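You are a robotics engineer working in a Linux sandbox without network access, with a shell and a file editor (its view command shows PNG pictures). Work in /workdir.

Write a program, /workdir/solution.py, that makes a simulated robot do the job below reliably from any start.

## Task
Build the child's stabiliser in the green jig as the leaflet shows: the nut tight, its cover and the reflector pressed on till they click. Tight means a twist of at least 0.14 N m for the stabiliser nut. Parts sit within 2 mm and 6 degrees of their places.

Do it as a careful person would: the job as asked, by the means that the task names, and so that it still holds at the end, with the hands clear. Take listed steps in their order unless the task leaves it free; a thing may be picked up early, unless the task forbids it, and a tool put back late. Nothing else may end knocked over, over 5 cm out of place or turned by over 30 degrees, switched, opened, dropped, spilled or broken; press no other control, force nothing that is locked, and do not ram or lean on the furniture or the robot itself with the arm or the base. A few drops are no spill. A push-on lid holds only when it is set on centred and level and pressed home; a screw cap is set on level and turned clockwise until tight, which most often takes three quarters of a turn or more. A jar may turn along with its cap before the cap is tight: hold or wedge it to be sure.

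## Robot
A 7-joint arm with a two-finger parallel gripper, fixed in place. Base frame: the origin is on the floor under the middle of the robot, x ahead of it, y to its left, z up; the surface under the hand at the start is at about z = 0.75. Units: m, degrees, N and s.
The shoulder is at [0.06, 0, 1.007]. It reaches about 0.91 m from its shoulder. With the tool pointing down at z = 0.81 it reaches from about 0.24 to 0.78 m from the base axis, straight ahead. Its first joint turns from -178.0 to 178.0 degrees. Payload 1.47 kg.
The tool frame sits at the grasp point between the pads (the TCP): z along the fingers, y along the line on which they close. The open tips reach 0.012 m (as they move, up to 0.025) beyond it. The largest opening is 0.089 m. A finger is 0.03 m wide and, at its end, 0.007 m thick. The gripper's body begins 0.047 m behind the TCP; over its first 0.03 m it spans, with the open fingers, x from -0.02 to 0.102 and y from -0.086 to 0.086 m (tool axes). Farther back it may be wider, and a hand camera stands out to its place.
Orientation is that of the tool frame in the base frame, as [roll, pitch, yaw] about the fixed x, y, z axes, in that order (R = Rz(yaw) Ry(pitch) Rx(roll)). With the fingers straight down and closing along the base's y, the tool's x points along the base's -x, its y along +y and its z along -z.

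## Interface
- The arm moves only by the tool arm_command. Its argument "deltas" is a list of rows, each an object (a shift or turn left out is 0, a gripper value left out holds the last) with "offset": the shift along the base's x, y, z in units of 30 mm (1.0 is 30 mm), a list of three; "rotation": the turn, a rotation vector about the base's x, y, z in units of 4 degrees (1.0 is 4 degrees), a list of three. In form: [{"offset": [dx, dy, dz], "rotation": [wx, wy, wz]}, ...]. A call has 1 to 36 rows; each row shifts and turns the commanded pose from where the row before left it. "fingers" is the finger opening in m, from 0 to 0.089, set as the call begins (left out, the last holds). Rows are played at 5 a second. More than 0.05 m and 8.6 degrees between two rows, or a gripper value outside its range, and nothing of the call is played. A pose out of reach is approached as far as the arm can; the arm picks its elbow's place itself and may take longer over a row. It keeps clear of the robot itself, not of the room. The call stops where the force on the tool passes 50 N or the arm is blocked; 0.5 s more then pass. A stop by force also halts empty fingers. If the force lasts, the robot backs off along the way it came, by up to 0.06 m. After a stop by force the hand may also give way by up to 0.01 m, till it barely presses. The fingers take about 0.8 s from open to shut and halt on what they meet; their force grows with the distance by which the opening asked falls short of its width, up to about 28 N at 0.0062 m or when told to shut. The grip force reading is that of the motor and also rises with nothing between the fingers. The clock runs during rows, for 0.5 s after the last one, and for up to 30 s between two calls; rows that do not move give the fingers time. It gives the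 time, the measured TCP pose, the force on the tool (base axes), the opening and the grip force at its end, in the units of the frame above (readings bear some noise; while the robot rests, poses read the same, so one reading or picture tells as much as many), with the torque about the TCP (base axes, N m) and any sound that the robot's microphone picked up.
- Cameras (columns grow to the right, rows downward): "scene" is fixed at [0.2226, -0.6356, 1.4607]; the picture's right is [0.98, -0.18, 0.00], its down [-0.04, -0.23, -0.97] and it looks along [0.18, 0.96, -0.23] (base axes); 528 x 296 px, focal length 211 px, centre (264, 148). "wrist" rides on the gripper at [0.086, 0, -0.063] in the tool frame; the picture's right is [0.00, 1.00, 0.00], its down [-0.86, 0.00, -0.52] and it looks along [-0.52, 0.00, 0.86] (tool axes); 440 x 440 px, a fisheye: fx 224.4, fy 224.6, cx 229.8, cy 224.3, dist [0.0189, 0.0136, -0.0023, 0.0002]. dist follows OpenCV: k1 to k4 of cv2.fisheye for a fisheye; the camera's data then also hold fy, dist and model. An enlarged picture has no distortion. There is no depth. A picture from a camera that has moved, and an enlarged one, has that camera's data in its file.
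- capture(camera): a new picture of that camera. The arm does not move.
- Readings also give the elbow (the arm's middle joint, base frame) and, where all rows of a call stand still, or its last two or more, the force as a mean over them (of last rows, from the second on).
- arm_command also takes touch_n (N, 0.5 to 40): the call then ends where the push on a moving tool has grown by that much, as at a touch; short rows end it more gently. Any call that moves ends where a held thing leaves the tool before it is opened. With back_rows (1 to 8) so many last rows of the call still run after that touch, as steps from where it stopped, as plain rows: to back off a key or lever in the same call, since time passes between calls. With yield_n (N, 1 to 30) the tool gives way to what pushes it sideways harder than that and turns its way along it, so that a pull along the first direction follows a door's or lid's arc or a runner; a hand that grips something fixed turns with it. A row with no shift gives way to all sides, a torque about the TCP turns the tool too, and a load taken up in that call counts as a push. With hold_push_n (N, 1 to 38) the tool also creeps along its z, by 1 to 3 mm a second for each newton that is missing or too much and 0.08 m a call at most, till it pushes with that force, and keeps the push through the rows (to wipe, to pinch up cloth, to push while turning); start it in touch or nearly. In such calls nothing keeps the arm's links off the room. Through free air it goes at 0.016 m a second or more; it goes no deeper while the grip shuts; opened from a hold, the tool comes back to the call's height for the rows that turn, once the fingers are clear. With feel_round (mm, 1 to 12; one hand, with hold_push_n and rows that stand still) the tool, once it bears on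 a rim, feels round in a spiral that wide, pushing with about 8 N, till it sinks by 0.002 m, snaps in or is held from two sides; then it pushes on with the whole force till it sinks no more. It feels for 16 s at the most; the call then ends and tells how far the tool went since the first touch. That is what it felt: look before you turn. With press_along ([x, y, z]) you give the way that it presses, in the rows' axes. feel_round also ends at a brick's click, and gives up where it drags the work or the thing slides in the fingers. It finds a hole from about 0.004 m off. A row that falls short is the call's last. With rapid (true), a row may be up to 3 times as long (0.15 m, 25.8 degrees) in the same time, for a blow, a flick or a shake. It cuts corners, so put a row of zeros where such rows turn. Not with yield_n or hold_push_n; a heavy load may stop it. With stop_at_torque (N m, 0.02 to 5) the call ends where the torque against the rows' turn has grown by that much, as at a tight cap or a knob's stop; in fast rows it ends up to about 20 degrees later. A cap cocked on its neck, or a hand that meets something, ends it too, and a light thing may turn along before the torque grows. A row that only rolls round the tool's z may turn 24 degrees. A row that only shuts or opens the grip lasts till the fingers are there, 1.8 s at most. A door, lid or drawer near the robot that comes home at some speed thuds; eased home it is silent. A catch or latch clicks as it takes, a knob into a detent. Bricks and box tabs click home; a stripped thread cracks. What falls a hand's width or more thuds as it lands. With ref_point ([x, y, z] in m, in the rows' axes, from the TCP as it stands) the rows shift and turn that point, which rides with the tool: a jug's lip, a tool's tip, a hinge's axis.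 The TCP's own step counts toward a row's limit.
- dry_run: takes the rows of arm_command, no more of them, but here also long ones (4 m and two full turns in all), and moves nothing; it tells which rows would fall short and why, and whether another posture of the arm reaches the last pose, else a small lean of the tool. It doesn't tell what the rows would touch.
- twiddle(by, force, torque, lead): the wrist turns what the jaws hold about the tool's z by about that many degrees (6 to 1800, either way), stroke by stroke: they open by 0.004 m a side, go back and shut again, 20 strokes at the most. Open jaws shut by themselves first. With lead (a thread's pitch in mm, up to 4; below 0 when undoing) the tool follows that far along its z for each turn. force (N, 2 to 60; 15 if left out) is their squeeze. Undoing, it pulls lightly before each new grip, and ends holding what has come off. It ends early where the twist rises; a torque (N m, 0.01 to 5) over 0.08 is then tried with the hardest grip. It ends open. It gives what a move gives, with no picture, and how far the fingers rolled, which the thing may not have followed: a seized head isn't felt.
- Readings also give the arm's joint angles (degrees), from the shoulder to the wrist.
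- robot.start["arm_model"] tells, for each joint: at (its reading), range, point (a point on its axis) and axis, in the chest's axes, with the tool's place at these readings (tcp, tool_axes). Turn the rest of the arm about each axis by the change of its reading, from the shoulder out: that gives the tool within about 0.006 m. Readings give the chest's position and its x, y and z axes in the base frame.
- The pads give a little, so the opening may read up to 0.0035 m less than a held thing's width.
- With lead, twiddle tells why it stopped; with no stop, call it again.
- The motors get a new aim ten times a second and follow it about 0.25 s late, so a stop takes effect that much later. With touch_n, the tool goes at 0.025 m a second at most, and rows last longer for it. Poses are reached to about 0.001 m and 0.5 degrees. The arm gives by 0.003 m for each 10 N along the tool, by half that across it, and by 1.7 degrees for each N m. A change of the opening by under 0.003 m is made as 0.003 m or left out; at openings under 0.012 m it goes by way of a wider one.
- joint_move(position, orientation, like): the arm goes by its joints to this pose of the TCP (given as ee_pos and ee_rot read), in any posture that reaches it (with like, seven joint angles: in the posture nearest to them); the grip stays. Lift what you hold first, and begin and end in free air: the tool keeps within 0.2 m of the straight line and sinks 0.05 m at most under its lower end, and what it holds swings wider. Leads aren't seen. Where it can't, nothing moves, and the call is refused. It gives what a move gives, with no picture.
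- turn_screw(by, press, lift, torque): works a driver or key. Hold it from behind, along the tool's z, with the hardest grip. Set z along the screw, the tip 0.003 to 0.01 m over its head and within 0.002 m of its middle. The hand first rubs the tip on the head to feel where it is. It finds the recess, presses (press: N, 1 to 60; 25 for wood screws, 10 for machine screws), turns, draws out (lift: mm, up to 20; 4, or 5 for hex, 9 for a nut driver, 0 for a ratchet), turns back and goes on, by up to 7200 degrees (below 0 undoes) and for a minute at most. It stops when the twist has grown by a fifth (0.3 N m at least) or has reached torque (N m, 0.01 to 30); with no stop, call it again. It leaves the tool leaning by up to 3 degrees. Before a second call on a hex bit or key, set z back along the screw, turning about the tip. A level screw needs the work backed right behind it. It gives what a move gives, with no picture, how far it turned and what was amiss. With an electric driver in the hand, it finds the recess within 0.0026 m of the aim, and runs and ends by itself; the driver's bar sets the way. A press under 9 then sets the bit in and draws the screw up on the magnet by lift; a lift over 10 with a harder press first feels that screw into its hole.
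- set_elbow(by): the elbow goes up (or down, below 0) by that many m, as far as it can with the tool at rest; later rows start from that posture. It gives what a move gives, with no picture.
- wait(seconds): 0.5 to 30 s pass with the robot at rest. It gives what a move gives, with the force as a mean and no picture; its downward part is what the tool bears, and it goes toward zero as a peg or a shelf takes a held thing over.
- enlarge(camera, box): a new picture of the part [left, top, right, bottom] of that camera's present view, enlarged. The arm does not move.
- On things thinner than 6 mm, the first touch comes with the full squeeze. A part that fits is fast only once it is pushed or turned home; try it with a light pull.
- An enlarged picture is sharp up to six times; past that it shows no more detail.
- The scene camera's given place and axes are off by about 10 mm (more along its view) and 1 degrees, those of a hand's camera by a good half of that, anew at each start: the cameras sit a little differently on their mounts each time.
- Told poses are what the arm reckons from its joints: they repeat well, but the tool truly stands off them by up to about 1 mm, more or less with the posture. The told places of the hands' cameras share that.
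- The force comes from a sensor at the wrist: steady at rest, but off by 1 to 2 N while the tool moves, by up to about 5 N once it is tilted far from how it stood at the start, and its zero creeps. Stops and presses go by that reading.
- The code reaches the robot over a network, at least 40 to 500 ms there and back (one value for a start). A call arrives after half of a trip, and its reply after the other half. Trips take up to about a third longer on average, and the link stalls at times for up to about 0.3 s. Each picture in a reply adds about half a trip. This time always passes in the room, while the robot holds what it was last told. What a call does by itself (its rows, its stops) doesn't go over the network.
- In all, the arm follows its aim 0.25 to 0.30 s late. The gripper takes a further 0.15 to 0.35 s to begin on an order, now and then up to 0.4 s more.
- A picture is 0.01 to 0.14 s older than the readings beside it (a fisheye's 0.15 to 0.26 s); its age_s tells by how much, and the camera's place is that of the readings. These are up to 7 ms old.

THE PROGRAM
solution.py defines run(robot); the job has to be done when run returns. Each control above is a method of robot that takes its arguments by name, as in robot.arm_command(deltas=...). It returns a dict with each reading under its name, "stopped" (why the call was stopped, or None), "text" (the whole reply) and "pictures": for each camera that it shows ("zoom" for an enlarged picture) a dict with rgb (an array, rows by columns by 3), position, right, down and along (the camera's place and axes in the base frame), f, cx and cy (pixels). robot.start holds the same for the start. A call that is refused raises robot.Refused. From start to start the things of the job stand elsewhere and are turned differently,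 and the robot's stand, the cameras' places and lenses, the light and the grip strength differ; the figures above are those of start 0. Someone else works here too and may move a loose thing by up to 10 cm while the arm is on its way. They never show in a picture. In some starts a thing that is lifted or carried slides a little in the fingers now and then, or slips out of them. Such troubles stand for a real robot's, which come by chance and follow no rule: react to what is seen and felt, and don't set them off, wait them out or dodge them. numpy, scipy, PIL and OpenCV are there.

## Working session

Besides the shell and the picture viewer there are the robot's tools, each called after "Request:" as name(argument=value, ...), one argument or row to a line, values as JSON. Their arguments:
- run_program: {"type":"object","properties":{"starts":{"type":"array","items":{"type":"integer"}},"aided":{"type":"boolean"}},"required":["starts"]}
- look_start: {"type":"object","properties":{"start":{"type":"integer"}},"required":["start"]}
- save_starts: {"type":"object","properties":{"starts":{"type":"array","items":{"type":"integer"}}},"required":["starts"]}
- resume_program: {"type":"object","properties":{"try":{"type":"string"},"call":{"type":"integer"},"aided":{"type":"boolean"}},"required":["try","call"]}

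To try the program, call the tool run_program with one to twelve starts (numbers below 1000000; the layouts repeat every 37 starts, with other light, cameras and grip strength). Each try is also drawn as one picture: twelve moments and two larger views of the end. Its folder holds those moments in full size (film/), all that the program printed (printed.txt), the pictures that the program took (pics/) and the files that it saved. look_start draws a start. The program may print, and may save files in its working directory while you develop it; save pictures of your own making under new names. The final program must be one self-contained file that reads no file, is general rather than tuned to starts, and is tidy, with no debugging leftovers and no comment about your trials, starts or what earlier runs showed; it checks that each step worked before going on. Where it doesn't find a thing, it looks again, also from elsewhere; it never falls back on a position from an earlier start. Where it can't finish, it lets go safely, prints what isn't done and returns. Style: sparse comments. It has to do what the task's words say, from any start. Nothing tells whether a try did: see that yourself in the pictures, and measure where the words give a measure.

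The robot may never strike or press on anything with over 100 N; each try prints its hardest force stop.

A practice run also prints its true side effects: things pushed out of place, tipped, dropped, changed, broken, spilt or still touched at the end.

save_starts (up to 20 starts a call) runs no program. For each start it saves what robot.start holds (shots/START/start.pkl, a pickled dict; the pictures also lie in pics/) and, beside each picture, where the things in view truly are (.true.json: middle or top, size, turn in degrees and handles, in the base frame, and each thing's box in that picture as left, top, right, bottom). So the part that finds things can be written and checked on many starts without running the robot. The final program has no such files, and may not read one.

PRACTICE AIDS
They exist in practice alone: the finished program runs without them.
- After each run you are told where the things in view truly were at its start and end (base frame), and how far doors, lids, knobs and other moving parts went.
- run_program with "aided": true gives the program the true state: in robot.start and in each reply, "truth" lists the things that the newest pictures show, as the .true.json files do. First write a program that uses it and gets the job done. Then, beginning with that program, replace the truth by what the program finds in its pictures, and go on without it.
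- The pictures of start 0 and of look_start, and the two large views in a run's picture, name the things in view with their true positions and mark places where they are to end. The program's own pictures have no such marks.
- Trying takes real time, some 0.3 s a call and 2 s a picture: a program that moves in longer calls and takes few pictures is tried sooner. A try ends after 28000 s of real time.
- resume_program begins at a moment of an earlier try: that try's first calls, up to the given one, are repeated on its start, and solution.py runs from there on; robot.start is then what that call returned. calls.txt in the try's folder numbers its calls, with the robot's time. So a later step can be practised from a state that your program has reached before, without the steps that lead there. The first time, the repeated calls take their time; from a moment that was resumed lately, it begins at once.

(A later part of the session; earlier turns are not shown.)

```bash
cd /workdir; cat src/d_site.py src/f_hand.py
```

```text
# ---------------------------------------------------------------- the workplace

class Site:
    """What stands where, and how the hand gets round it."""

    def __init__(self, robot):
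        self.arm = Arm(robot)
        self.camera = Camera(self.arm)
        self.level = 750.0
        self.jig = self.leaflet = self.bench_tint = None
        self.loose = []
        self.built = []
        self.rests = []
        self.clutter = np.zeros((0, 3))

    # -- keeping clear

    def screens(self):
        return [SHEET.at(self.leaflet * SHEET_SLOPE), POST.at(self.jig)]

    def obstacles(self, without=()):
        points = [box.skin() for box in self.screens()]
        points += [self.jig(PLATE.skin(5)), self.jig(drum(20, 8, 13)), self.jig(drum(17, 13, BOSS_TOP)), self.clutter]
        points += [self.leaflet(Box((-210, 210), (160, 196), (0, 2)).skin(10))]
        points += [part.points() for part in self.loose + self.built if part not in without]
        points += [box.skin() for box in self.rests]
        return np.vstack(points)

    def clearance(self, tool, gap, points, load=()):
        """The least distance from the hand, and what it holds, to the points."""
        points = points[norm(points - tool(0, 0, -120)) < 260]
        local = tool.local(points)
        least = norm(points - self.arm.wrist_point(tool)).min(initial=200) - 65
        for box in hand_boxes(gap) + CAMERA_BOXES + list(load):
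            least = min(least, box.distance(local).min(initial=200))
        return least

    def pulled_in(self, tool):
        inward = (self.arm.shoulder - tool.p) * (1, 1, 0)
        for pull in range(0, 200, 10):
            pose = tool.moved(inward / norm(inward) * pull)
            if self.arm.reaches(pose):
                return pose
        return tool

    def route(self, goal, load=(), without=()):
        """The lowest way to the goal that keeps clear of everything."""
        arm, points = self.arm, self.obstacles(without)
        ends = [arm.tool, goal]
        room = [self.clearance(end, arm.gap, points, load) - 1.5 for end in ends]

        def free(pose):
            need = min([14.0] + [r + 0.2 * norm(pose.p - end.p) for r, end in zip(room, ends)])
            near_end = min(norm(pose.p - end.p) for end in ends) < 25
            return (near_end or arm.reaches(pose)) and self.clearance(pose, arm.gap, points, load) > need

        lowest = min(end.p[2] for end in ends)
        for height, front in product(np.r_[lowest, np.arange(lowest + 15, self.level + 380, 20)], (None, 0, -50)):
            lifted = [self.pulled_in(end.moved(UP * max(0, height - end.p[2]))) for end in ends]
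            stops = list(lifted)
            if front is not None:
                stops[1:1] = [pose.moved(self.jig.R[:, 1] * min(0, front - self.jig.local(pose.p)[1])) for pose in lifted]
            stops = [arm.tool] + stops + [goal]
            legs = [(a, b) for a, b in zip(stops, stops[1:]) if norm(a.p - b.p) + norm(turn_of(a.R @ b.R.T)) > 0.01]
            if all(free(pose) for a, b in legs for pose in arm.between(a, b, 15)):
                return [pose for a, b in legs for pose in [a] * 2 * (a is not arm.tool) + arm.between(a, b, 35)]
        raise Trouble("no free way for the hand")

    def travel(self, goal, load=(), without=()):
        """Goes to the goal; tells whether nothing stopped the hand."""
        return self.arm.follow(self.route(goal, load, without))

    def go(self, goal):
        if not self.travel(goal) or norm(self.arm.tool.p - goal.p) > 8:
            raise Trouble("the hand did not get through")

    def viewpoint(self, point, height, aside=(0, 0, 0)):
        """A pose from which the camera looks down on the point."""
        arm, mount, points = self.arm, self.camera.mount, self.obstacles()
        inward = (arm.shoulder - point) * (1, 1, 0)
        options = []
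        for pull, roll, tilt in product(range(0, 281, 35), range(-150, 151, 30), (0, 15, 30)):
            eye = point + UP * height + aside + inward / norm(inward) * pull
            R = tool_frame(eye, bearing(-inward) - roll, tilt).R
            tool = Frame(eye - R @ mount.p, R)
            sight = tool.R.T @ (point - eye)
            off_best = np.degrees(np.arccos(sight @ turn(0, -16, 0)[:, 2] / norm(sight)))
            if off_best < 32 and arm.reaches(tool):
                options.append((pull + 3 * off_best + 0.3 * abs(arm.wrist_roll(tool) - arm.wrist_roll(arm.tool)), len(options), eye, tool))
        for _, _, eye, tool in sorted(options):
            if not self.screens()[0].hides(eye, point) and self.clearance(tool, arm.gap, points) > 20:
                return tool
        return None

    # -- finding the jig

    def find_jig(self):
        arm, camera = self.arm, self.camera
        arm.shift(UP * max(5, self.level + 370 - arm.tool.p[2]), fingers=OPEN / 1000)
        first = np.clip(bearing(arm.tool.p - arm.shoulder), -60, 60)
        headings = sorted(np.arange(-100, 101, 40), key=lambda h: abs(h - first))
        for heading in [first] + headings:
            self.swing_over(upright(arm.shoulder, heading)(420, 0, 0))
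            plate = spot_jig(camera.wide(), self.level)
            if plate is None:
                continue
            self.swing_over(plate.p)
            wide = camera.wide()
            plate = spot_jig(wide, self.level)
            if plate is None:
                continue
            view = camera.close(plate.p, 125)
            ways = [search(view, jig_shape, spins(plate * upright((-63 * side, 0, 0), 90 - 90 * side), range(-4, 5)), grid_of(12, 1))
                    for side in (1, -1)]
            sockets = [fit([view], socket_shape, way, (3, 3, 5, 0, 0, 2), (2, 1))[1] for way in ways]
            self.jig = fit([view], jig_shape, ways[int(np.argmax(sockets))], (3, 3, 5, 0, 0, 2), (2, 1))[0]
            if max(sockets) > 0.5:
                self.read_bench(wide)
                self.find_leaflet(wide)
                return
        raise Trouble("the jig was not found")

    def swing_over(self, point):
        out = point - self.arm.shoulder
        spot = upright((*self.arm.shoulder[:2], self.level + 360), bearing(out))(np.clip(np.hypot(*out[:2]) - 60, 340, 520), 0, 0)
        self.arm.swing_to(tool_frame(spot, bearing(out), 20))
        self.arm.rest()

    def read_bench(self, view):
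        strip = ground(self.jig(0, -60, 0), self.jig.yaw, 180, 25, 5)
        self.bench_tint = np.median(np.array(tints(view.sample(view.smooth, view.project(strip))))[:, view.shows(strip)], axis=1)

    def find_leaflet(self, view):
        self.leaflet = spot_leaflet(view, self.leaflet or self.jig * upright((60, 120, 0)), self.bench_tint, 130, 27)
        if self.leaflet is None:
            raise Trouble("the leaflet was not found")

    def calibrate(self):
        """Finds the jig's place and the camera's mount error together, from views all round."""
        views, points = [], self.obstacles()
        stations = [(60, 10, (30, -50, 210), 125), (120, 0, (0, -30, 160), 70), (180, 28, (10, 0, 170), 70),
                    (180, 0, (0, 0, 135), 60), (180, -18, (20, -10, 200), 125), (235, 0, (0, -10, 140), 60),
                    (-50, 0, (-20, -30, 170), 70), (0, 20, (-40, -30, 170), 70)]
        poses = [(tool_frame(self.jig(place), self.jig.yaw + yaw, tilt), radius) for yaw, tilt, place, radius in stations]
        for tool, radius in sorted(poses, key=lambda pose: self.arm.wrist_roll(pose[0])):
            if self.arm.reaches(tool) and self.clearance(tool, OPEN, points) > 25:
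                self.go(tool)
                views.append(self.camera.close(self.jig(radius - 55, 0, 12), radius))
        if len(views) < 4:
            raise Trouble("too few views of the jig")
        seen = []
        for view in views:
            way = search(view, jig_shape, spins(self.jig, range(-2, 3)), grid_of(20, 0.8))
            seen.append(fit([view], jig_shape, way, (3, 3, 6, 1, 1, 2), (2.5, 1.2, 0.6))[0])

        def unpack(x):
            return (self.jig.moved(x[:3]) * upright((0, 0, 0), x[3]), Frame(x[4:7], turn(*x[7:])))

        x = np.zeros(10)
        for reach in (1.0, 0.6, 0.4, 0.3):
            pairs = [match(view, jig_shape, way, reach) for view, way in zip(views, seen)]

            def misses(x):
                jig, error = unpack(x)
                return np.concatenate([softened(miss(jig, view.told * error), reach) * weight
                                       for view, (miss, weight) in zip(views, pairs)] + [x[4:7] / 20, x[7:] / 3])

            x = least_squares(misses, x, method="lm").x
            jig, error = unpack(x)
            for view in views:
                view.eye = view.told * error
            seen = [fit([view], jig_shape, jig, (0.4, 0.4, 0.4, 0, 0, 0), (0.6,))[0] for view in views]
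        self.jig, self.camera.error, self.level = jig, error, jig.p[2]
        self.leaflet = self.leaflet.moved(UP * (self.level - self.leaflet.p[2]))
        if np.median([norm(way.p - jig.p) for way in seen]) > 0.8:
            raise Trouble("the views of the jig do not agree")


# ---------------------------------------------------------------- picking and placing

class Hand(Site):
    def __init__(self, robot):
        super().__init__(robot)
        self.held = self.grip = None

    def look_at(self, part):
        if part is self.held and part.kind is LEG:
            return self.camera.close(part.frame(25, 0, 4), 46)
        return self.camera.close(part.middle, max(part.kind.radius, part.kind.height / 2) * 1.1 + 9)

    def measure(self, part):
        kind = part.kind
        self.go(self.viewpoint(part.middle, 170))
        view = self.look_at(part)
        angles = {0: (0,), 60: range(0, 60, 4), 360: np.arange(-3, 3.1, 0.5)}[kind.period]
        frame = search(view, kind.shape, spins(part.frame, angles), grid_of(6, 0.3), self.screens())
        part.frame, support = fit([view], kind.shape, frame, (2, 2, 0.3, 0, 0, 3 * bool(kind.period)), boxes=self.screens())
        return view

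    def plan_pick(self, part, tilts):
        kind, arm, points = part.kind, self.arm, self.obstacles([part])
        yaws = {NUT: range(30, 360, 60), LEG: (180,)}.get(kind, range(0, 360, 10))
        options = []
        for tilt, yaw, spare in product(tilts, yaws, (14, 7)):
            hold = kind.hold(yaw, tilt)
            tool = part.frame * hold
            if arm.reaches(tool) and arm.reaches(tool.moved(UP * 60)):
                room = min(self.clearance(tool.moved(UP * up), kind.width + spare, points) for up in (0, 20, 40))
                if room > 1:
                    options.append((3 * min(room, 10) + spare / 2 - abs(tilt) / 2 - abs(arm.wrist_roll(tool) + 60) / 50, yaw, tilt, spare))
        if not options:
            return None
        _, yaw, tilt, spare = max(options)
        return kind.hold(yaw, tilt), kind.width + spare

    def lower(self, goal, touch, stages=(0,)):
        for above in stages:
            if not self.arm.move(goal.moved(UP * above), step=4.0 if above else 1.5, touch_n=touch):
                return False
        return True

    def pick(self, part):
        kind, arm = part.kind, self.arm
        above = self.measure(part)
        hold, gap = self.plan_pick(part, kind.tilts)
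        arm.fingers(gap)
        self.go((part.frame * hold).moved(UP * (kind.height - kind.low + 18)))
        part.frame, support = fit([above, self.look_at(part)], kind.shape, part.frame, (2, 2, 0.5, 0, 0, 3 * bool(kind.period)), boxes=self.screens())
        if not self.lower(part.frame * hold, 5, (5, 0)):
            raise Trouble("the fingers met something")
        before = arm.tool
        arm.fingers(0)
        off = (before.local(part.frame(kind.grip)) - hold.local(kind.grip)) * (1, 0, 1)
        print(kind.name, 'gap', round(arm.gap, 1), 'off', off, 'angles', np.round(tool_angles(arm.tool)), 'F', arm.force, 'y', before.local(part.frame(kind.grip))[1].round(2))
        self.loose.remove(part)
        self.held, self.grip = part, hold.inverse().moved(off)
        self.regauge()
        arm.shift(UP * 20, step=5)

    def regauge(self):
        """Finds how the part now sits in the fingers."""
        part, kind = self.held, self.held.kind
        part.frame = self.arm.tool * self.grip
        view = self.look_at(part)
        was = view.tool * self.grip
        axis, y = was.R[:, 2], view.tool.R[:, 1]
        axes, spin = np.c_[np.cross(y, axis), y, axis], 3 * (kind is BOLT)
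        frame, support = fit([view], kind.shape, was, (1.5, 0.5, 0.15, 0, 0.3, spin), axes=axes)
        ray = (was(kind.grip) - view.eye.p) / norm(was(kind.grip) - view.eye.p)
        shifts = np.array([ray * a + np.cross(y, ray) * b for a in range(-12, 19, 2) for b in np.arange(-16, 16, 0.3)])
        pitched = [Frame(was(kind.grip), turn(*y * angle) @ was.R) * Frame(-kind.grip) for angle in range(-40, 41, 4)]
        slid, slid_support = fit([view], kind.shape, search(view, kind.shape, pitched, shifts), (3, 0.5, 3, 0, 4, spin), axes=axes)
        if slid_support > support + 0.1 or support < 0.6:
          for f, q in ((frame, support), (slid, slid_support)):
            print('   in hand', (f(kind.grip) - was(kind.grip)) @ axes, turn_of(f.R @ was.R.T) @ axes, round(q, 2), end='')
          print()
        part.frame = slid if slid_support > support + 0.15 else frame
        self.grip = view.tool.inverse() * part.frame
        return view

    def load(self):
        return [box.at(self.grip) for box in self.held.kind.boxes]

    def tool_for(self, frame):
        return frame * self.grip.inverse()

    def best_spin(self, seat, rise):
        kind, arm, points = self.held.kind, self.arm, self.obstacles(self.built)
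        options = []
        for frame in spins(seat, range(0, 360, kind.period or 10)):
            tools = [self.tool_for(frame.moved(UP * up)) for up in (0, rise / 2, rise)]
            if all(arm.reaches(tool) for tool in tools):
                room = min(self.clearance(tool.moved(UP * 10), arm.gap + 12, points) for tool in tools)
                options.append((min(room, 10) - abs(wrap(tool_angles(tools[0])[0] - self.jig.yaw - 180)) / 60, len(options), frame))
        return max(options)[2]

    def carry(self, frame):
        return self.travel(self.tool_for(frame), self.load())

    def height(self):
        return (self.arm.tool * self.grip).p[2] - self.level

    def release(self, spare=10):
        part, arm = self.held, self.arm
        part.frame = arm.tool * self.grip
        arm.fingers(part.kind.width + spare)
        self.held = None
        return part
```

```bash
cd /workdir; cat dev.py t7.py off.py d2.py mont.py; ls runs shots
```

```text
import pickle,time
np.set_printoptions(precision=2,suppress=True,linewidth=190)
_fit=fit; _n=[0]
def _draw(view,pts,img):
    for p in view.project(pts):
        if np.isfinite(p).all() and abs(p).max()<5000: cv2.circle(img,(int(round(p[0]*8)),int(round(p[1]*8))),6,(255,0,0),-1,cv2.LINE_AA,3)
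def fit(views,shape,frame,*a,**k):
    F,s=_fit(views,shape,frame,*a,**k)
    if shape not in (jig_shape,sheet_shape,socket_shape):
        v=views[-1]; img=v.rgb.copy(); _draw(v,F(v.outline(shape,F)[::2,:3]),img); _n[0]+=1
        cv2.imwrite(f'o{_n[0]:03d}_{shape.__name__[:-6]}_{int(s*100)}.jpg',img[...,::-1])
    return F,s
def dump(v): return dict(rgb=v.rgb,told=(v.told.p,v.told.R),eye=(v.eye.p,v.eye.R),tool=(v.tool.p,v.tool.R),gap=v.gap,focal=v.focal,centre=v.centre,dist=v.dist)
NAMES={'stabiliser axle bolt':BOLT,'stabiliser washer':WASHER,'brass wheel bush':BUSH,'pink stabiliser wheel':WHEEL,'white stabiliser leg':LEG,'stabiliser nut':NUT,'black nut cover':COVER,'round orange reflector':REFLECTOR}
def true_parts(s,robot):
    T={}
    for u,v in ((-250,20),(30,-30),(300,-10)):
        s.go(s.viewpoint(s.jig(u,v,0),380))
        r=robot.capture(camera='wrist')
        if u==30: s.find_leaflet(s.camera.view(r['pictures']['wrist']))
        for x in r['truth']: T[(x['name'],round(x['centre'][0],2),round(x['centre'][1],2))]=x
    for x in T.values():
        if x['name'] in NAMES:
            k=NAMES[x['name']]; F=upright((x['centre'][0]*1e3,x['centre'][1]*1e3,x['foot_top_z'][0]*1e3-750+s.level),x['yaw'])
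            if k is LEG: F=F*Frame((-76,0,0)); s.rests+=[b.at(F) for b in LEG_REST]
            if k is WASHER: s.rests+=[b.at(F) for b in PEG_BOARD]
            s.loose.append(Part(k,F))
def run(robot):
    s=Hand(robot); arm=s.arm
    s.find_jig(); s.calibrate(); true_parts(s,robot)
    get=lambda k:[p for p in s.loose if p.kind is k][0]
    def rep(t): print('  ',t,'foot',s.jig.local((arm.tool*s.grip).p),'F',arm.force,(arm.reply['stopped'] or '')[:20],[l for l in arm.reply['text'].split('\n') if 'sound' in l.lower() or 'click' in l or 'since' in l])
    s.pick(get(BOLT)); s.regauge()
    seat=s.best_spin(s.jig*Frame((0,0,12)),30)
    s.carry(seat.moved(UP*30)); s.regauge()
    s.lower(s.tool_for(seat.moved(UP*8)),4,(4,0)); rep('above')
    s.regauge()
    s.lower(s.tool_for(seat.moved(-UP*4)),4); rep('in')
    if s.height()>16:
        arm.play(still(8),hold_push_n=8,feel_round=3,press_along=[0,0,-1]); rep('felt')
    s.regauge()
    p=s.release(); s.built.append(p); arm.shift(UP*60)
    p.frame=seat
    s.measure(p); print('bolt at',s.jig.local(p.frame.p),wrap(p.frame.yaw-s.jig.yaw,60))
    for k,z,stop in ((WASHER,18.4,2.5),(BUSH,20.9,0),(WHEEL,20.9,0),(WASHER,54.9,1.5),(LEG,57.4,0),(WASHER,61.4,2.5)):
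        s.pick(get(k))
        seat=s.best_spin(s.jig*Frame((0,0,z)),90-z)
        s.carry(seat.moved(UP*(92-z))); v=s.regauge()
        s.lower(s.tool_for(seat.moved(UP*(79-z))),4,(4,0)); rep('above')
        s.lower(s.tool_for(seat.moved(UP*(stop or -2))),4); rep('in')
        s.regauge()
        p=s.release(); p.frame=seat; s.built.append(p); arm.shift(UP*(100-z))
        v=s.look_at(p); F,q=fit([v],k.shape,seat,(.3,.3,3,0,0,k.period/360),(1.5,.7,.3)); print('  SEAT',s.jig.local(F.p),q)
    s.pick(get(NUT))
    z=77; seat=s.best_spin(s.jig*Frame((0,0,z)),20)
    s.carry(seat.moved(UP*15)); v=s.regauge()
    s.lower(s.tool_for(seat.moved(UP*2)),4,(4,0)); rep('above')
    s.lower(s.tool_for(seat.moved(UP*-14)),4); rep('in')
    s.regauge()
    nut=s.release(8); s.built.append(nut); arm.shift(UP*30)
    yaw=nut.frame.yaw+30; yaw=s.jig.yaw+180+wrap(yaw-s.jig.yaw-180,60)
    tool=upright((*s.jig.p[:2],nut.frame.p[2]),0)*NUT.hold(yaw,0)
    arm.move(tool.moved(UP*30)); s.lower(tool,4,(4,0))
    for k in range(4):
        r=arm.read(robot.twiddle(by=1800,force=15,torque=0.2,lead=1.5)); arm.aim=arm.tool
        print(r['text'].replace('\n',' | '),list(r.keys()))
        print('z',arm.tool.p[2]-tool.p[2]+nut.frame.p[2]-s.level); s.camera.close(s.jig(0,0,70),25)
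        if 'tight' in r['text'] or 'torque' in (r['stopped'] or ''): break
import pickle,glob,sys,time
for f in sorted(glob.glob('/workdir/src/*.py')): exec(compile(open(f).read(),f,'exec'))
np.set_printoptions(precision=2,suppress=True,linewidth=170)
from PIL import Image
def mk(d):
    v=View.__new__(View)
    v.rgb=d['rgb']; v.smooth=cv2.GaussianBlur(v.rgb.astype(np.float32),(0,0),0.8)
    v.told=Frame(*d['told']); v.eye=Frame(*d['eye']); v.tool=Frame(*d['tool']); v.gap=d['gap']; v.focal=d['focal']; v.centre=d['centre']; v.dist=d['dist']
    return v
def load(run):
    L=pickle.load(open(f'/workdir/runs/{run}/log.pkl','rb'))
    L['cal']=[mk(d) for d in L['cal']]
    L['views']=[(mk(a),mk(b)) for a,b in L['views']]
    L['jig']=Frame(*L['jig']); L['leaflet']=Frame(*L['leaflet'])
    return L
RUNS=['009_start0']+[f'010_start{k}' for k in (1,2,4,7,8,9,12,13,16,18)]
def draw(view,pts,img=None,k=2,col=(255,0,0),r=1):
    if img is None: img=cv2.resize(view.rgb,None,fx=k,fy=k,interpolation=cv2.INTER_CUBIC)
    for p in (view.project(pts)+0.5)*k-0.5:
        if np.isfinite(p).all() and abs(p).max()<5000: cv2.circle(img,(int(round(p[0]*8)),int(round(p[1]*8))),r*6,col,-1,cv2.LINE_AA,3)
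    return img
def sheet(ims,cols,size=None,out='/workdir/pics/a.png'):
    if size: ims=[cv2.resize(i,(size,int(size*i.shape[0]/i.shape[1])),interpolation=cv2.INTER_AREA if size<i.shape[1] else cv2.INTER_CUBIC) for i in ims]
    h=max(i.shape[0] for i in ims); w=max(i.shape[1] for i in ims)
    o=np.zeros((h*((len(ims)+cols-1)//cols),w*cols,3),np.uint8)
    for k,i in enumerate(ims): o[k//cols*h:k//cols*h+i.shape[0],k%cols*w:k%cols*w+i.shape[1]]=i
    Image.fromarray(o).save(out)
import json
def pic(path,E=Frame((0,0,0)),gap=88):
    d=json.load(open(path+'.json')); d=dict(d); d['rgb']=np.array(Image.open(path+'.png').convert('RGB'))
    return d
NAMES={'stabiliser axle bolt':BOLT,'stabiliser washer':WASHER,'brass wheel bush':BUSH,'pink stabiliser wheel':WHEEL,'white stabiliser leg':LEG,'stabiliser nut':NUT,'black nut cover':COVER,'round orange reflector':REFLECTOR}
def truth(L):
    o=[]
    for x in L['truth']:
        if x['name'] in NAMES:
            k=NAMES[x['name']]; F=upright((x['centre'][0]*1e3,x['centre'][1]*1e3,x['foot_top_z'][0]*1e3),x['yaw'])
            o.append(Part(k,F*Frame((-76,0,0)) if k is LEG else F))
    return o
def screens(L): return [SHEET.at(L['leaflet']*SHEET_SLOPE),POST.at(L['jig'])]
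from off import *
for run in RUNS:
    L=load(run); J=L['jig']; T=truth(L); t=time.time()
    S=[Sight(v,L['tint'],screens(L)) for w,v in L['views']]
    out=[]
    for kind in KIT:
        found=[]
        for z in {WASHER:(0,20),LEG:(20,),WHEEL:(0,)}.get(kind,(0,8)):
            g=ground(J(0,85,z),J.yaw,560,205,3 if kind.radius>20 else 1.5)
            found+=spot_parts(S,kind,RESTS[kind],g)
        found.sort(key=lambda f:-f[0]); top=[]
        for s,f in found:
            p=Part(kind,f)
            if all(norm((p.middle-q.middle)[:2])>max(20,kind.radius/2) for _,q in top): top.append((s,p))
        n=KIT[kind]; tt=[p for p in T if p.kind is kind]
        d=lambda p:min([norm(p.frame.p-q.frame.p) for q in tt],default=99)
        out.append(kind.name[:4]+' '+' '.join(f'{s:.2f}'+('' if d(p)<5 else f'!{d(p):.0f}' if k<n else 'x') for k,(s,p) in enumerate(top[:n+1])))
    print(run[4:],' | '.join(out),round(time.time()-t,1))
import sys
from PIL import Image, ImageDraw
import os
def mont(files,cols,size,out='pics/a.png'):
    rows=(len(files)+cols-1)//cols
    ims=[Image.open(f).convert('RGB') for f in files]
    h=max(int(i.height*size/max(i.size)) for i in ims)
    o=Image.new('RGB',(size*cols,h*rows))
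    for k,(f,i) in enumerate(zip(files,ims)):
        s=size/max(i.size)
        i=i.resize((int(i.width*s),int(i.height*s)),Image.LANCZOS)
        ImageDraw.Draw(i).text((2,2),os.path.basename(f)[:-4],fill=(255,255,0))
        o.paste(i,((k%cols)*size,(k//cols)*h))
    o.save(out)
if __name__=='__main__':
    mont(sys.argv[3:],int(sys.argv[1]),int(sys.argv[2]))
runs:
002_start0
003_start0
004_start3
005_start1
005_start13
005_start15
005_start16
005_start18
005_start19
005_start2
005_start3
005_start4
005_start6
006_start0
007_start0
008_start0
009_start0
010_start1
010_start12
010_start13
010_start16
010_start18
010_start2
010_start3
010_start4
010_start6
010_start7
010_start8
010_start9
011_start2
011_start4
012_start4
013_start4
014_start3
014_start4
014_start6
014_start8
015_start8
016_start4

shots:
0
1
10
11
12
13
14
15
16
17
18
19
2
3
4
5
6
7
8
9
```

View /workdir/start0/pics/000_scene.png

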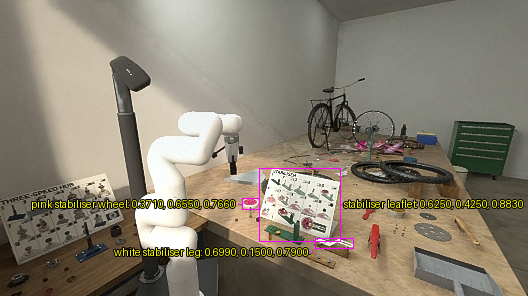

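```bash
cd /workdir; cat runs/015_start8/printed.txt | cut -c1-330 | head -70; echo; cat runs/016_start4/printed.txt | cut -c1-250 | head -30; tail -5 runs/015_start8/calls.txt | cut -c1-200
```

```text
bolt gap 9.9 off [ 0.12 -0.    0.58] angles [112.  -0.] F [ 0.3 -0.4  0.2] y -0.42
   in hand [0.52 0.32 0.04] [-0.    0.36  0.79] 0.7   in hand [ 1.58  0.38 -0.91] [-0.    1.19  0.93] 0.76
   in hand [-0.02 -0.08  0.  ] [-0.    0.12  0.01] 0.77   in hand [ 0.71 -0.05 -0.65] [-0.    0.63 -0.06] 0.74
   in hand [ 0.05  0.28 -0.01] [0.   0.09 1.5 ] 0.86   in hand [ 0.46  0.29 -0.4 ] [0.   0.37 1.27] 0.88
   above foot [ 0.36  0.2  20.44] F [ 0.1 -0.2 -0.7]  []
   in hand [-0.07 -0.17  0.01] [-0.    0.04 -1.25] 0.83   in hand [-0.39 -0.19  0.32] [-0.   -0.13 -1.41] 0.82
   in foot [ 0.11  0.4  11.55] F [-0.2 -0.4  0.3] stopped in row 9: th []
   in hand [ 0.02 -0.06 -0.  ] [-0.    0.04 -0.07] 0.82   in hand [ 0.69  0.04 -0.64] [-0.    0.42  0.23] 0.88
bolt at [-0.27  0.2  11.85] -2.220705497824838
washer gap 24.7 off [-0.45  0.   -0.18] angles [137.   0.] F [ 0.3 -0.6  0. ] y 0.22
   in hand [-0.09  0.47  0.04] [-0.   -0.08 -0.  ] 0.9   in hand [-1.02  0.48  1.11] [ 0.    0.68 -0.  ] 0.92
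   in hand [-0.03 -0.03 -0.01] [0.   0.01 0.  ] 0.99   in hand [ 3.43  0.03 -3.71] [-0.   -3.03 -0.  ] 0.94
   above foot [-0.32 -0.05 79.46] F [ 0.  -0.4  0. ]  []
   in foot [-0.19  0.28 20.77] F [ 0.1 -0.1  0.8]  []
   in hand [-0.    0.02 -0.01] [-0.    0.01 -0.  ] 0.76   in hand [ 2.09  0.1  -2.18] [-0.   -2.13  0.  ] 0.72
  SEAT [-0.31  0.18 18.93] 0.781175
bush gap 14.8 off [-0.14  0.    0.46] angles [123.  -0.] F [0.7 0.2 0. ] y 0.05
   in hand [-0.42  0.64 -0.02] [0.   0.04 0.  ] 1.0   in hand [ 8.5   0.34 -6.96] [ 0.   -5.73 -0.  ] 0.79
   in hand [ 0.05  0.04 -0.  ] [ 0.   -0.01  0.  ] 1.0   in hand [ 0.7   0.03 -0.49] [ 0.  -0.6 -0. ] 1.0
   above foot [-0.06  0.24 78.68] F [ 0.   0.1 -0.2]  []
   in foot [ 0.3   0.49 21.68] F [ 0.1 -0.8  0.2] stopped in row 4: th []
   in hand [-0.06 -0.03  0.  ] [ 0.   -0.01 -0.  ] 0.84   in hand [  1.59  -0.24 -10.77] [-0.   40.87 -0.  ] 0.79
  SEAT [ 0.08  0.47 22.95] 0.73910564
wheel gap 29.6 off [0.25 0.   0.1 ] angles [87. 30.] F [ 0.4 -0.2  0.1] y 0.22
   in hand [-0.34  0.51  0.04] [-0.   -0.23  0.  ] 0.88   in hand [-0.36  0.5   0.05] [-0.   -0.28  0.  ] 0.88
   in hand [-1.36 -0.06  0.01] [-0.   -0.01 -0.  ] 0.15   in hand [-16.09   0.03  -0.63] [-0.   42.29  0.  ] 0.32
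   above foot [-0.36 -0.03 78.94] F [-0.1  0.   0. ]  []
   in foot [-0.4  -0.39 45.54] F [ 0.6 -0.2  0.7] stopped in row 26: t []
   in hand [ 0.96  0.97 -0.03] [ 0.    0.05 -0.  ] 0.17   in hand [-1.39 -0.01  1.99] [-0.   -1.13  0.  ] 0.19
  SEAT [ 0.18 -0.18 23.14] 0.21909122
washer gap 23.6 off [ 0.37 -0.   -0.37] angles [117.  -0.] F [0.6 0.2 0.1] y -0.68
   in hand [0.07 0.36 0.02] [-0.   -0.06  0.  ] 0.88   in hand [ 2.65  0.42 -2.32] [0.   0.54 0.  ] 0.82
   in hand [-0.03  0.05  0.  ] [ 0.   -0.04  0.  ] 0.97   in hand [ 0.83  0.11 -0.94] [ 0.   -0.89 -0.  ] 0.99
   above foot [-0.05  0.25 79.64] F [ 0.3 -0.1  0.2]  []
   in foot [ 0.16 -0.53 57.04] F [ 0.7  0.1 -0.4]  []
   in hand [0.   0.18 0.01] [ 0.   -0.07  0.  ] 0.84   in hand [-0.03  0.18  0.06] [ 0.   -0.17 -0.  ] 0.83
  SEAT [-0.39  0.02 55.95] 0.79940635
leg gap 25.8 off [-0.24  0.   -0.67] angles [132.  -0.] F [ 0.  -0.1  0.4] y 0.32
   in hand [-0.69  0.66  0.26] [ 0.   -0.18  0.  ] 0.72   in hand [-2.1   0.72  2.33] [ 0.   -2.25 -0.  ] 0.85
   in hand [-0.01  0.02 -0.13] [-0.    0.14 -0.  ] 0.85   in hand [-1.27  0.05  1.51] [-0.   -1.69 -0.  ] 0.95
   above foot [ 0.36 -0.12 79.04] F [ 0.2 -0.1 -1.3]  []
   in foot [ 0.07  0.51 58.63] F [0.2 0.2 0.1] stopped in row 17: t []
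   in hand [-0.33 -0.02  0.25] [-0.   -0.17 -0.  ] 0.75   in hand [ 2.79 -0.13 -6.92] [0.   9.78 0.  ] 0.49
  SEAT [ 0.63  0.42 57.91] 0.84169334
washer gap 23.9 off [-0.08 -0.   -0.35] angles [77. -0.] F [ 0.6  0.4 -0.1] y -0.15
   in hand [-0.55  0.39  0.02] [ 0. -0.  0.] 0.85   in hand [ 1.34  0.57 -1.61] [0.   1.33 0.  ] 0.88
   in hand [-0.05  0.01 -0.03] [0.   0.12 0.  ] 0.97   in hand [ 0.34  0.03 -0.51] [0.   0.12 0.  ] 0.99
   above foot [-0.03  0.29 79.28] F [ 0.2 -0.1 -0.2]  []
   in foot [ 0.05  0.5  64.18] F [ 0.2  0.6 -0.7]  []
   in hand [0.03 0.13 0.02] [-0.   -0.04 -0.  ] 0.77   in hand [-0.41  0.15  0.5 ] [0.  0.3 0. ] 0.79
  SEAT [-0.2   0.38 62.05] 0.80234486
nut gap 16.7 off [-0.19  0.    0.36] angles [71. 30.] F [ 0.5  0.2 -0.3] y 0.37
   in hand [0.16 0.51 0.01] [ 0.   -0.02  0.  ] 0.98   in hand [-1.79  0.5   5.49] [-0.    8.51 -0.  ] 0.98
   in hand [-0.04  0.01  0.01] [-0.   -0.02  0.  ] 0.79   in hand [-0.53  0.01  1.37] [ 0.    2.16 -0.  ] 0.79
   above foot [-0.14  0.03 79.  ] F [0.  0.  0.1]  []
   in foot [ 0.    0.01 73.7 ] F [0.  0.1 0.7] stopped in row 7: th []
   in hand [-0.01  0.01 -0.  ] [-0. -0.  0.] 0.99   in hand [-0.33  0.01  0.87] [-0.    1.76  0.  ] 0.99

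bolt gap 10.1 off [-0.61 -0.    0.11] angles [86. 10.] F [0.3 0.  0.3] y -0.21
   in hand [ 0.63 -0.05  0.  ] [-0.    0.   -0.12] 0.2   in hand [-1.98  0.15 14.06] [ 0. -8.  0.] 0.0
   above foot [-0.48 -0.11 20.35] F [0.2 0.2 0.2]  []
   in hand [-1.57  0.58 -0.01] [-0.   -0.01 -0.06] 0.19   in hand [-0.87 -0.12 13.29] [ 0.13 39.44 -0.35] 0.35
   in foot [ 0.1  -0.22  8.33] F [-0.2  0.1  0.2]  []
   in hand [ 0.12 -0.03  0.  ] [-0.    0.   -0.37] 0.09   in hand [ 1.64 -0.88  1.07] [ 0.41 25.05 -2.01] 0.7
bolt at [-0.69 -0.09 12.07] -0.3247507519273398
washer gap 23.6 off [ 0.31  0.   -0.33] angles [107.  -0.] F [0.  0.  0.4] y 0.01
   above foot [ 0.24  0.37 79.53] F [0.1 0.4 0.1]  []
   in foot [-0.26  0.01 20.93] F [-0.2  0.3  0.3]  []
  SEAT [-0.08  0.56 18.12] 0.9423077
bush gap 14.8 off [ 0.21 -0.   -0.33] angles [127.  -0.] F [-0.1  0.   0.6] y -0.39
   above foot [-0.13  0.3  79.11] F [-0.1  0.2  0.1]  []
   in foot [-0.48  0.22 20.41] F [-0.2  0.   1. ] stopped in row 5: th []
  SEAT [-0.32  0.61 19.75] 1.0
wheel gap 29.5 off [0.56 0.   0.07] angles [128.   0.] F [-0.4  0.2  0.5] y 0.1
   above foot [-0.17  0.28 78.95] F [-0.1  0.1 -0.4]  []
   in foot [-0.45  0.84 63.05] F [-0.1  0.3  0.2] stopped in row 14: t []
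  SEAT [-0.33  0.33 20.41] 0.10778502
washer gap 23.6 off [ 0.18 -0.   -0.6 ] angles [107.   0.] F [0.  0.5 0.6] y -0.13
   above foot [-0.26  0.07 79.15] F [0.  0.4 0.6]  []
   in foot [-0.05 -0.28 56.95] F [-0.1  0.5  0.6]  []
  SEAT [ 0.01  0.3  55.14] 0.10447428
leg gap 25.9 off [ 0.76 -0.   -0.34] angles [138.  -0.] F [0.2 0.2 0.7] y -0.42
   above foot [ 0.32  0.01 78.66] F [-0.2  0.4 -0.6]  []
   in foot [ 0.29  0.25 56.66] F [-0.3  0.3 -0.7] stopped in row 18: t []
  SEAT [ 0.23 -0.27 57.07] 0.45819843
washer gap 24.8 off [-0.44 -0.    0.06] angles [77.  0.] F [-0.4  0.4  0.6] y -0.25
   above foot [-0.13 -0.11 78.5 ] F [-0.3  0.2  0.4]  []
   in foot [-0.06  0.04 64.1 ] F [-0.2  0.3  0.5]  []
181 384.8 s enlarge
182 386.9 s arm_command
183 388.5 s arm_command
184 390.6 s arm_command
185 390.6 s enlarge
```

View /workdir/runs/015_start8/film.png

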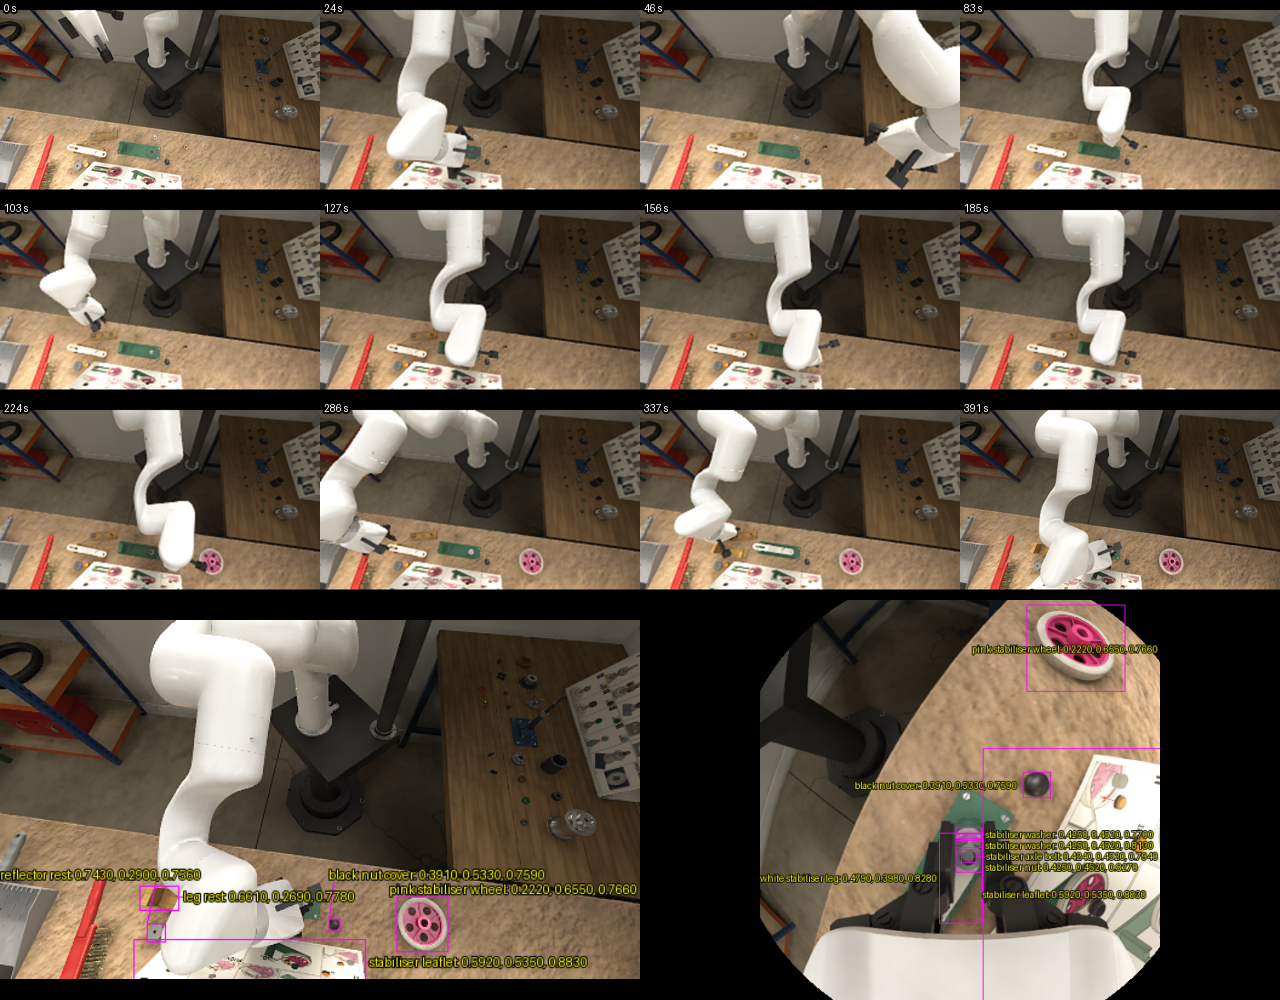

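```bash
cd /workdir; ls runs/016_start4 | tr '\n' ' '; tail -8 runs/016_start4/printed.txt | cut -c1-400
```

```text
calls.txt film film.png o001_bolt_88.jpg o002_bolt_82.jpg o003_bolt_82.jpg o004_bolt_81.jpg o005_bolt_72.jpg o006_bolt_81.jpg o007_bolt_19.jpg o008_bolt_0.jpg o009_bolt_19.jpg o010_bolt_34.jpg o011_bolt_9.jpg o012_bolt_69.jpg o013_bolt_46.jpg o014_washer_95.jpg o015_washer_91.jpg o016_washer_93.jpg o017_washer_90.jpg o018_washer_96.jpg o019_washer_96.jpg o020_washer_88.jpg o021_washer_89.jpg o022_washer_94.jpg o023_bush_97.jpg o024_bush_98.jpg o025_bush_98.jpg o026_bush_98.jpg o027_bush_98.jpg o028_bush_98.jpg o029_bush_98.jpg o030_bush_98.jpg o031_bush_100.jpg o032_wheel_96.jpg o033_wheel_87.jpg o034_wheel_88.jpg o035_wheel_89.jpg o036_wheel_89.jpg o037_wheel_89.jpg o038_wheel_81.jpg o039_wheel_82.jpg o040_wheel_10.jpg o041_washer_98.jpg o042_washer_89.jpg o043_washer_89.jpg o044_washer_87.jpg o045_washer_95.jpg o046_washer_97.jpg o047_washer_97.jpg o048_washer_86.jpg o049_washer_10.jpg o050_leg_62.jpg o051_leg_59.jpg o052_leg_85.jpg o053_leg_91.jpg o054_leg_89.jpg o055_leg_90.jpg o056_leg_91.jpg o057_leg_91.jpg o058_leg_45.jpg o059_washer_95.jpg o060_washer_90.jpg o061_washer_85.jpg o062_washer_86.jpg o063_washer_98.jpg o064_washer_98.jpg o065_washer_98.jpg o066_washer_97.jpg o067_washer_17.jpg o068_nut_100.jpg o069_nut_100.jpg o070_nut_100.jpg o071_nut_100.jpg o072_nut_97.jpg o073_nut_97.jpg o074_nut_99.jpg o075_nut_99.jpg pics printed.txt solution.py time: 390.1 | ee_pos: [0.4249, 0.4532, 0.8387] | ee_rot: [-179.8, 0.2, 164.6] | wrist_force: [-0.2, 0.4, 0.6] | mean force: [-0.17, 0.42, 0.67] | ft_torque: [-0.06, -0.02, 0.0] | finger_gap: 0.0 | grasp_force: 20.7 | joint angles: [43.1, 29.6, 9.5, 98.9, -6.3, 52.1, -109.3] | elbow: [0.1929, 0.1359, 1.2359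] | chest position: [0.0, -0.0002, 1.007] | chest axes: [[1.0, 0.0, 0.0], [0.0, 1.0, 0.0], [0
z 62.34896651852216
time: 392.5 | ee_pos: [0.4249, 0.4532, 0.8387] | ee_rot: [-179.8, 0.2, 164.6] | wrist_force: [-0.1, 0.4, 0.7] | mean force: [-0.17, 0.4, 0.67] | ft_torque: [-0.05, -0.01, 0.0] | finger_gap: 0.0 | grasp_force: 21.0 | joint angles: [43.1, 29.6, 9.5, 98.9, -6.3, 52.1, -109.3] | elbow: [0.1929, 0.1359, 1.2359] | chest position: [0.0, -0.0002, 1.007] | chest axes: [[1.0, 0.0, 0.0], [0.0, 1.0, 0.0], [0.
z 62.34896651852216
time: 394.9 | ee_pos: [0.4249, 0.4532, 0.8387] | ee_rot: [-179.8, 0.2, 164.6] | wrist_force: [-0.2, 0.4, 0.7] | mean force: [-0.15, 0.39, 0.67] | ft_torque: [-0.07, -0.02, 0.0] | finger_gap: 0.0 | grasp_force: 20.9 | joint angles: [43.1, 29.6, 9.5, 98.9, -6.3, 52.1, -109.3] | elbow: [0.1929, 0.1359, 1.2359] | chest position: [0.0, -0.0002, 1.007] | chest axes: [[1.0, 0.0, 0.0], [0.0, 1.0, 0.0], [0
z 62.34896651852216
time: 397.3 | ee_pos: [0.4249, 0.4532, 0.8387] | ee_rot: [-179.8, 0.2, 164.6] | wrist_force: [0.0, 0.4, 0.4] | mean force: [-0.13, 0.37, 0.66] | ft_torque: [-0.06, 0.01, -0.01] | finger_gap: 0.0 | grasp_force: 20.8 | joint angles: [43.1, 29.6, 9.5, 98.9, -6.3, 52.1, -109.3] | elbow: [0.1929, 0.1359, 1.2359] | chest position: [0.0, -0.0002, 1.007] | chest axes: [[1.0, 0.0, 0.0], [0.0, 1.0, 0.0], [0
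z 62.34896651852216
```

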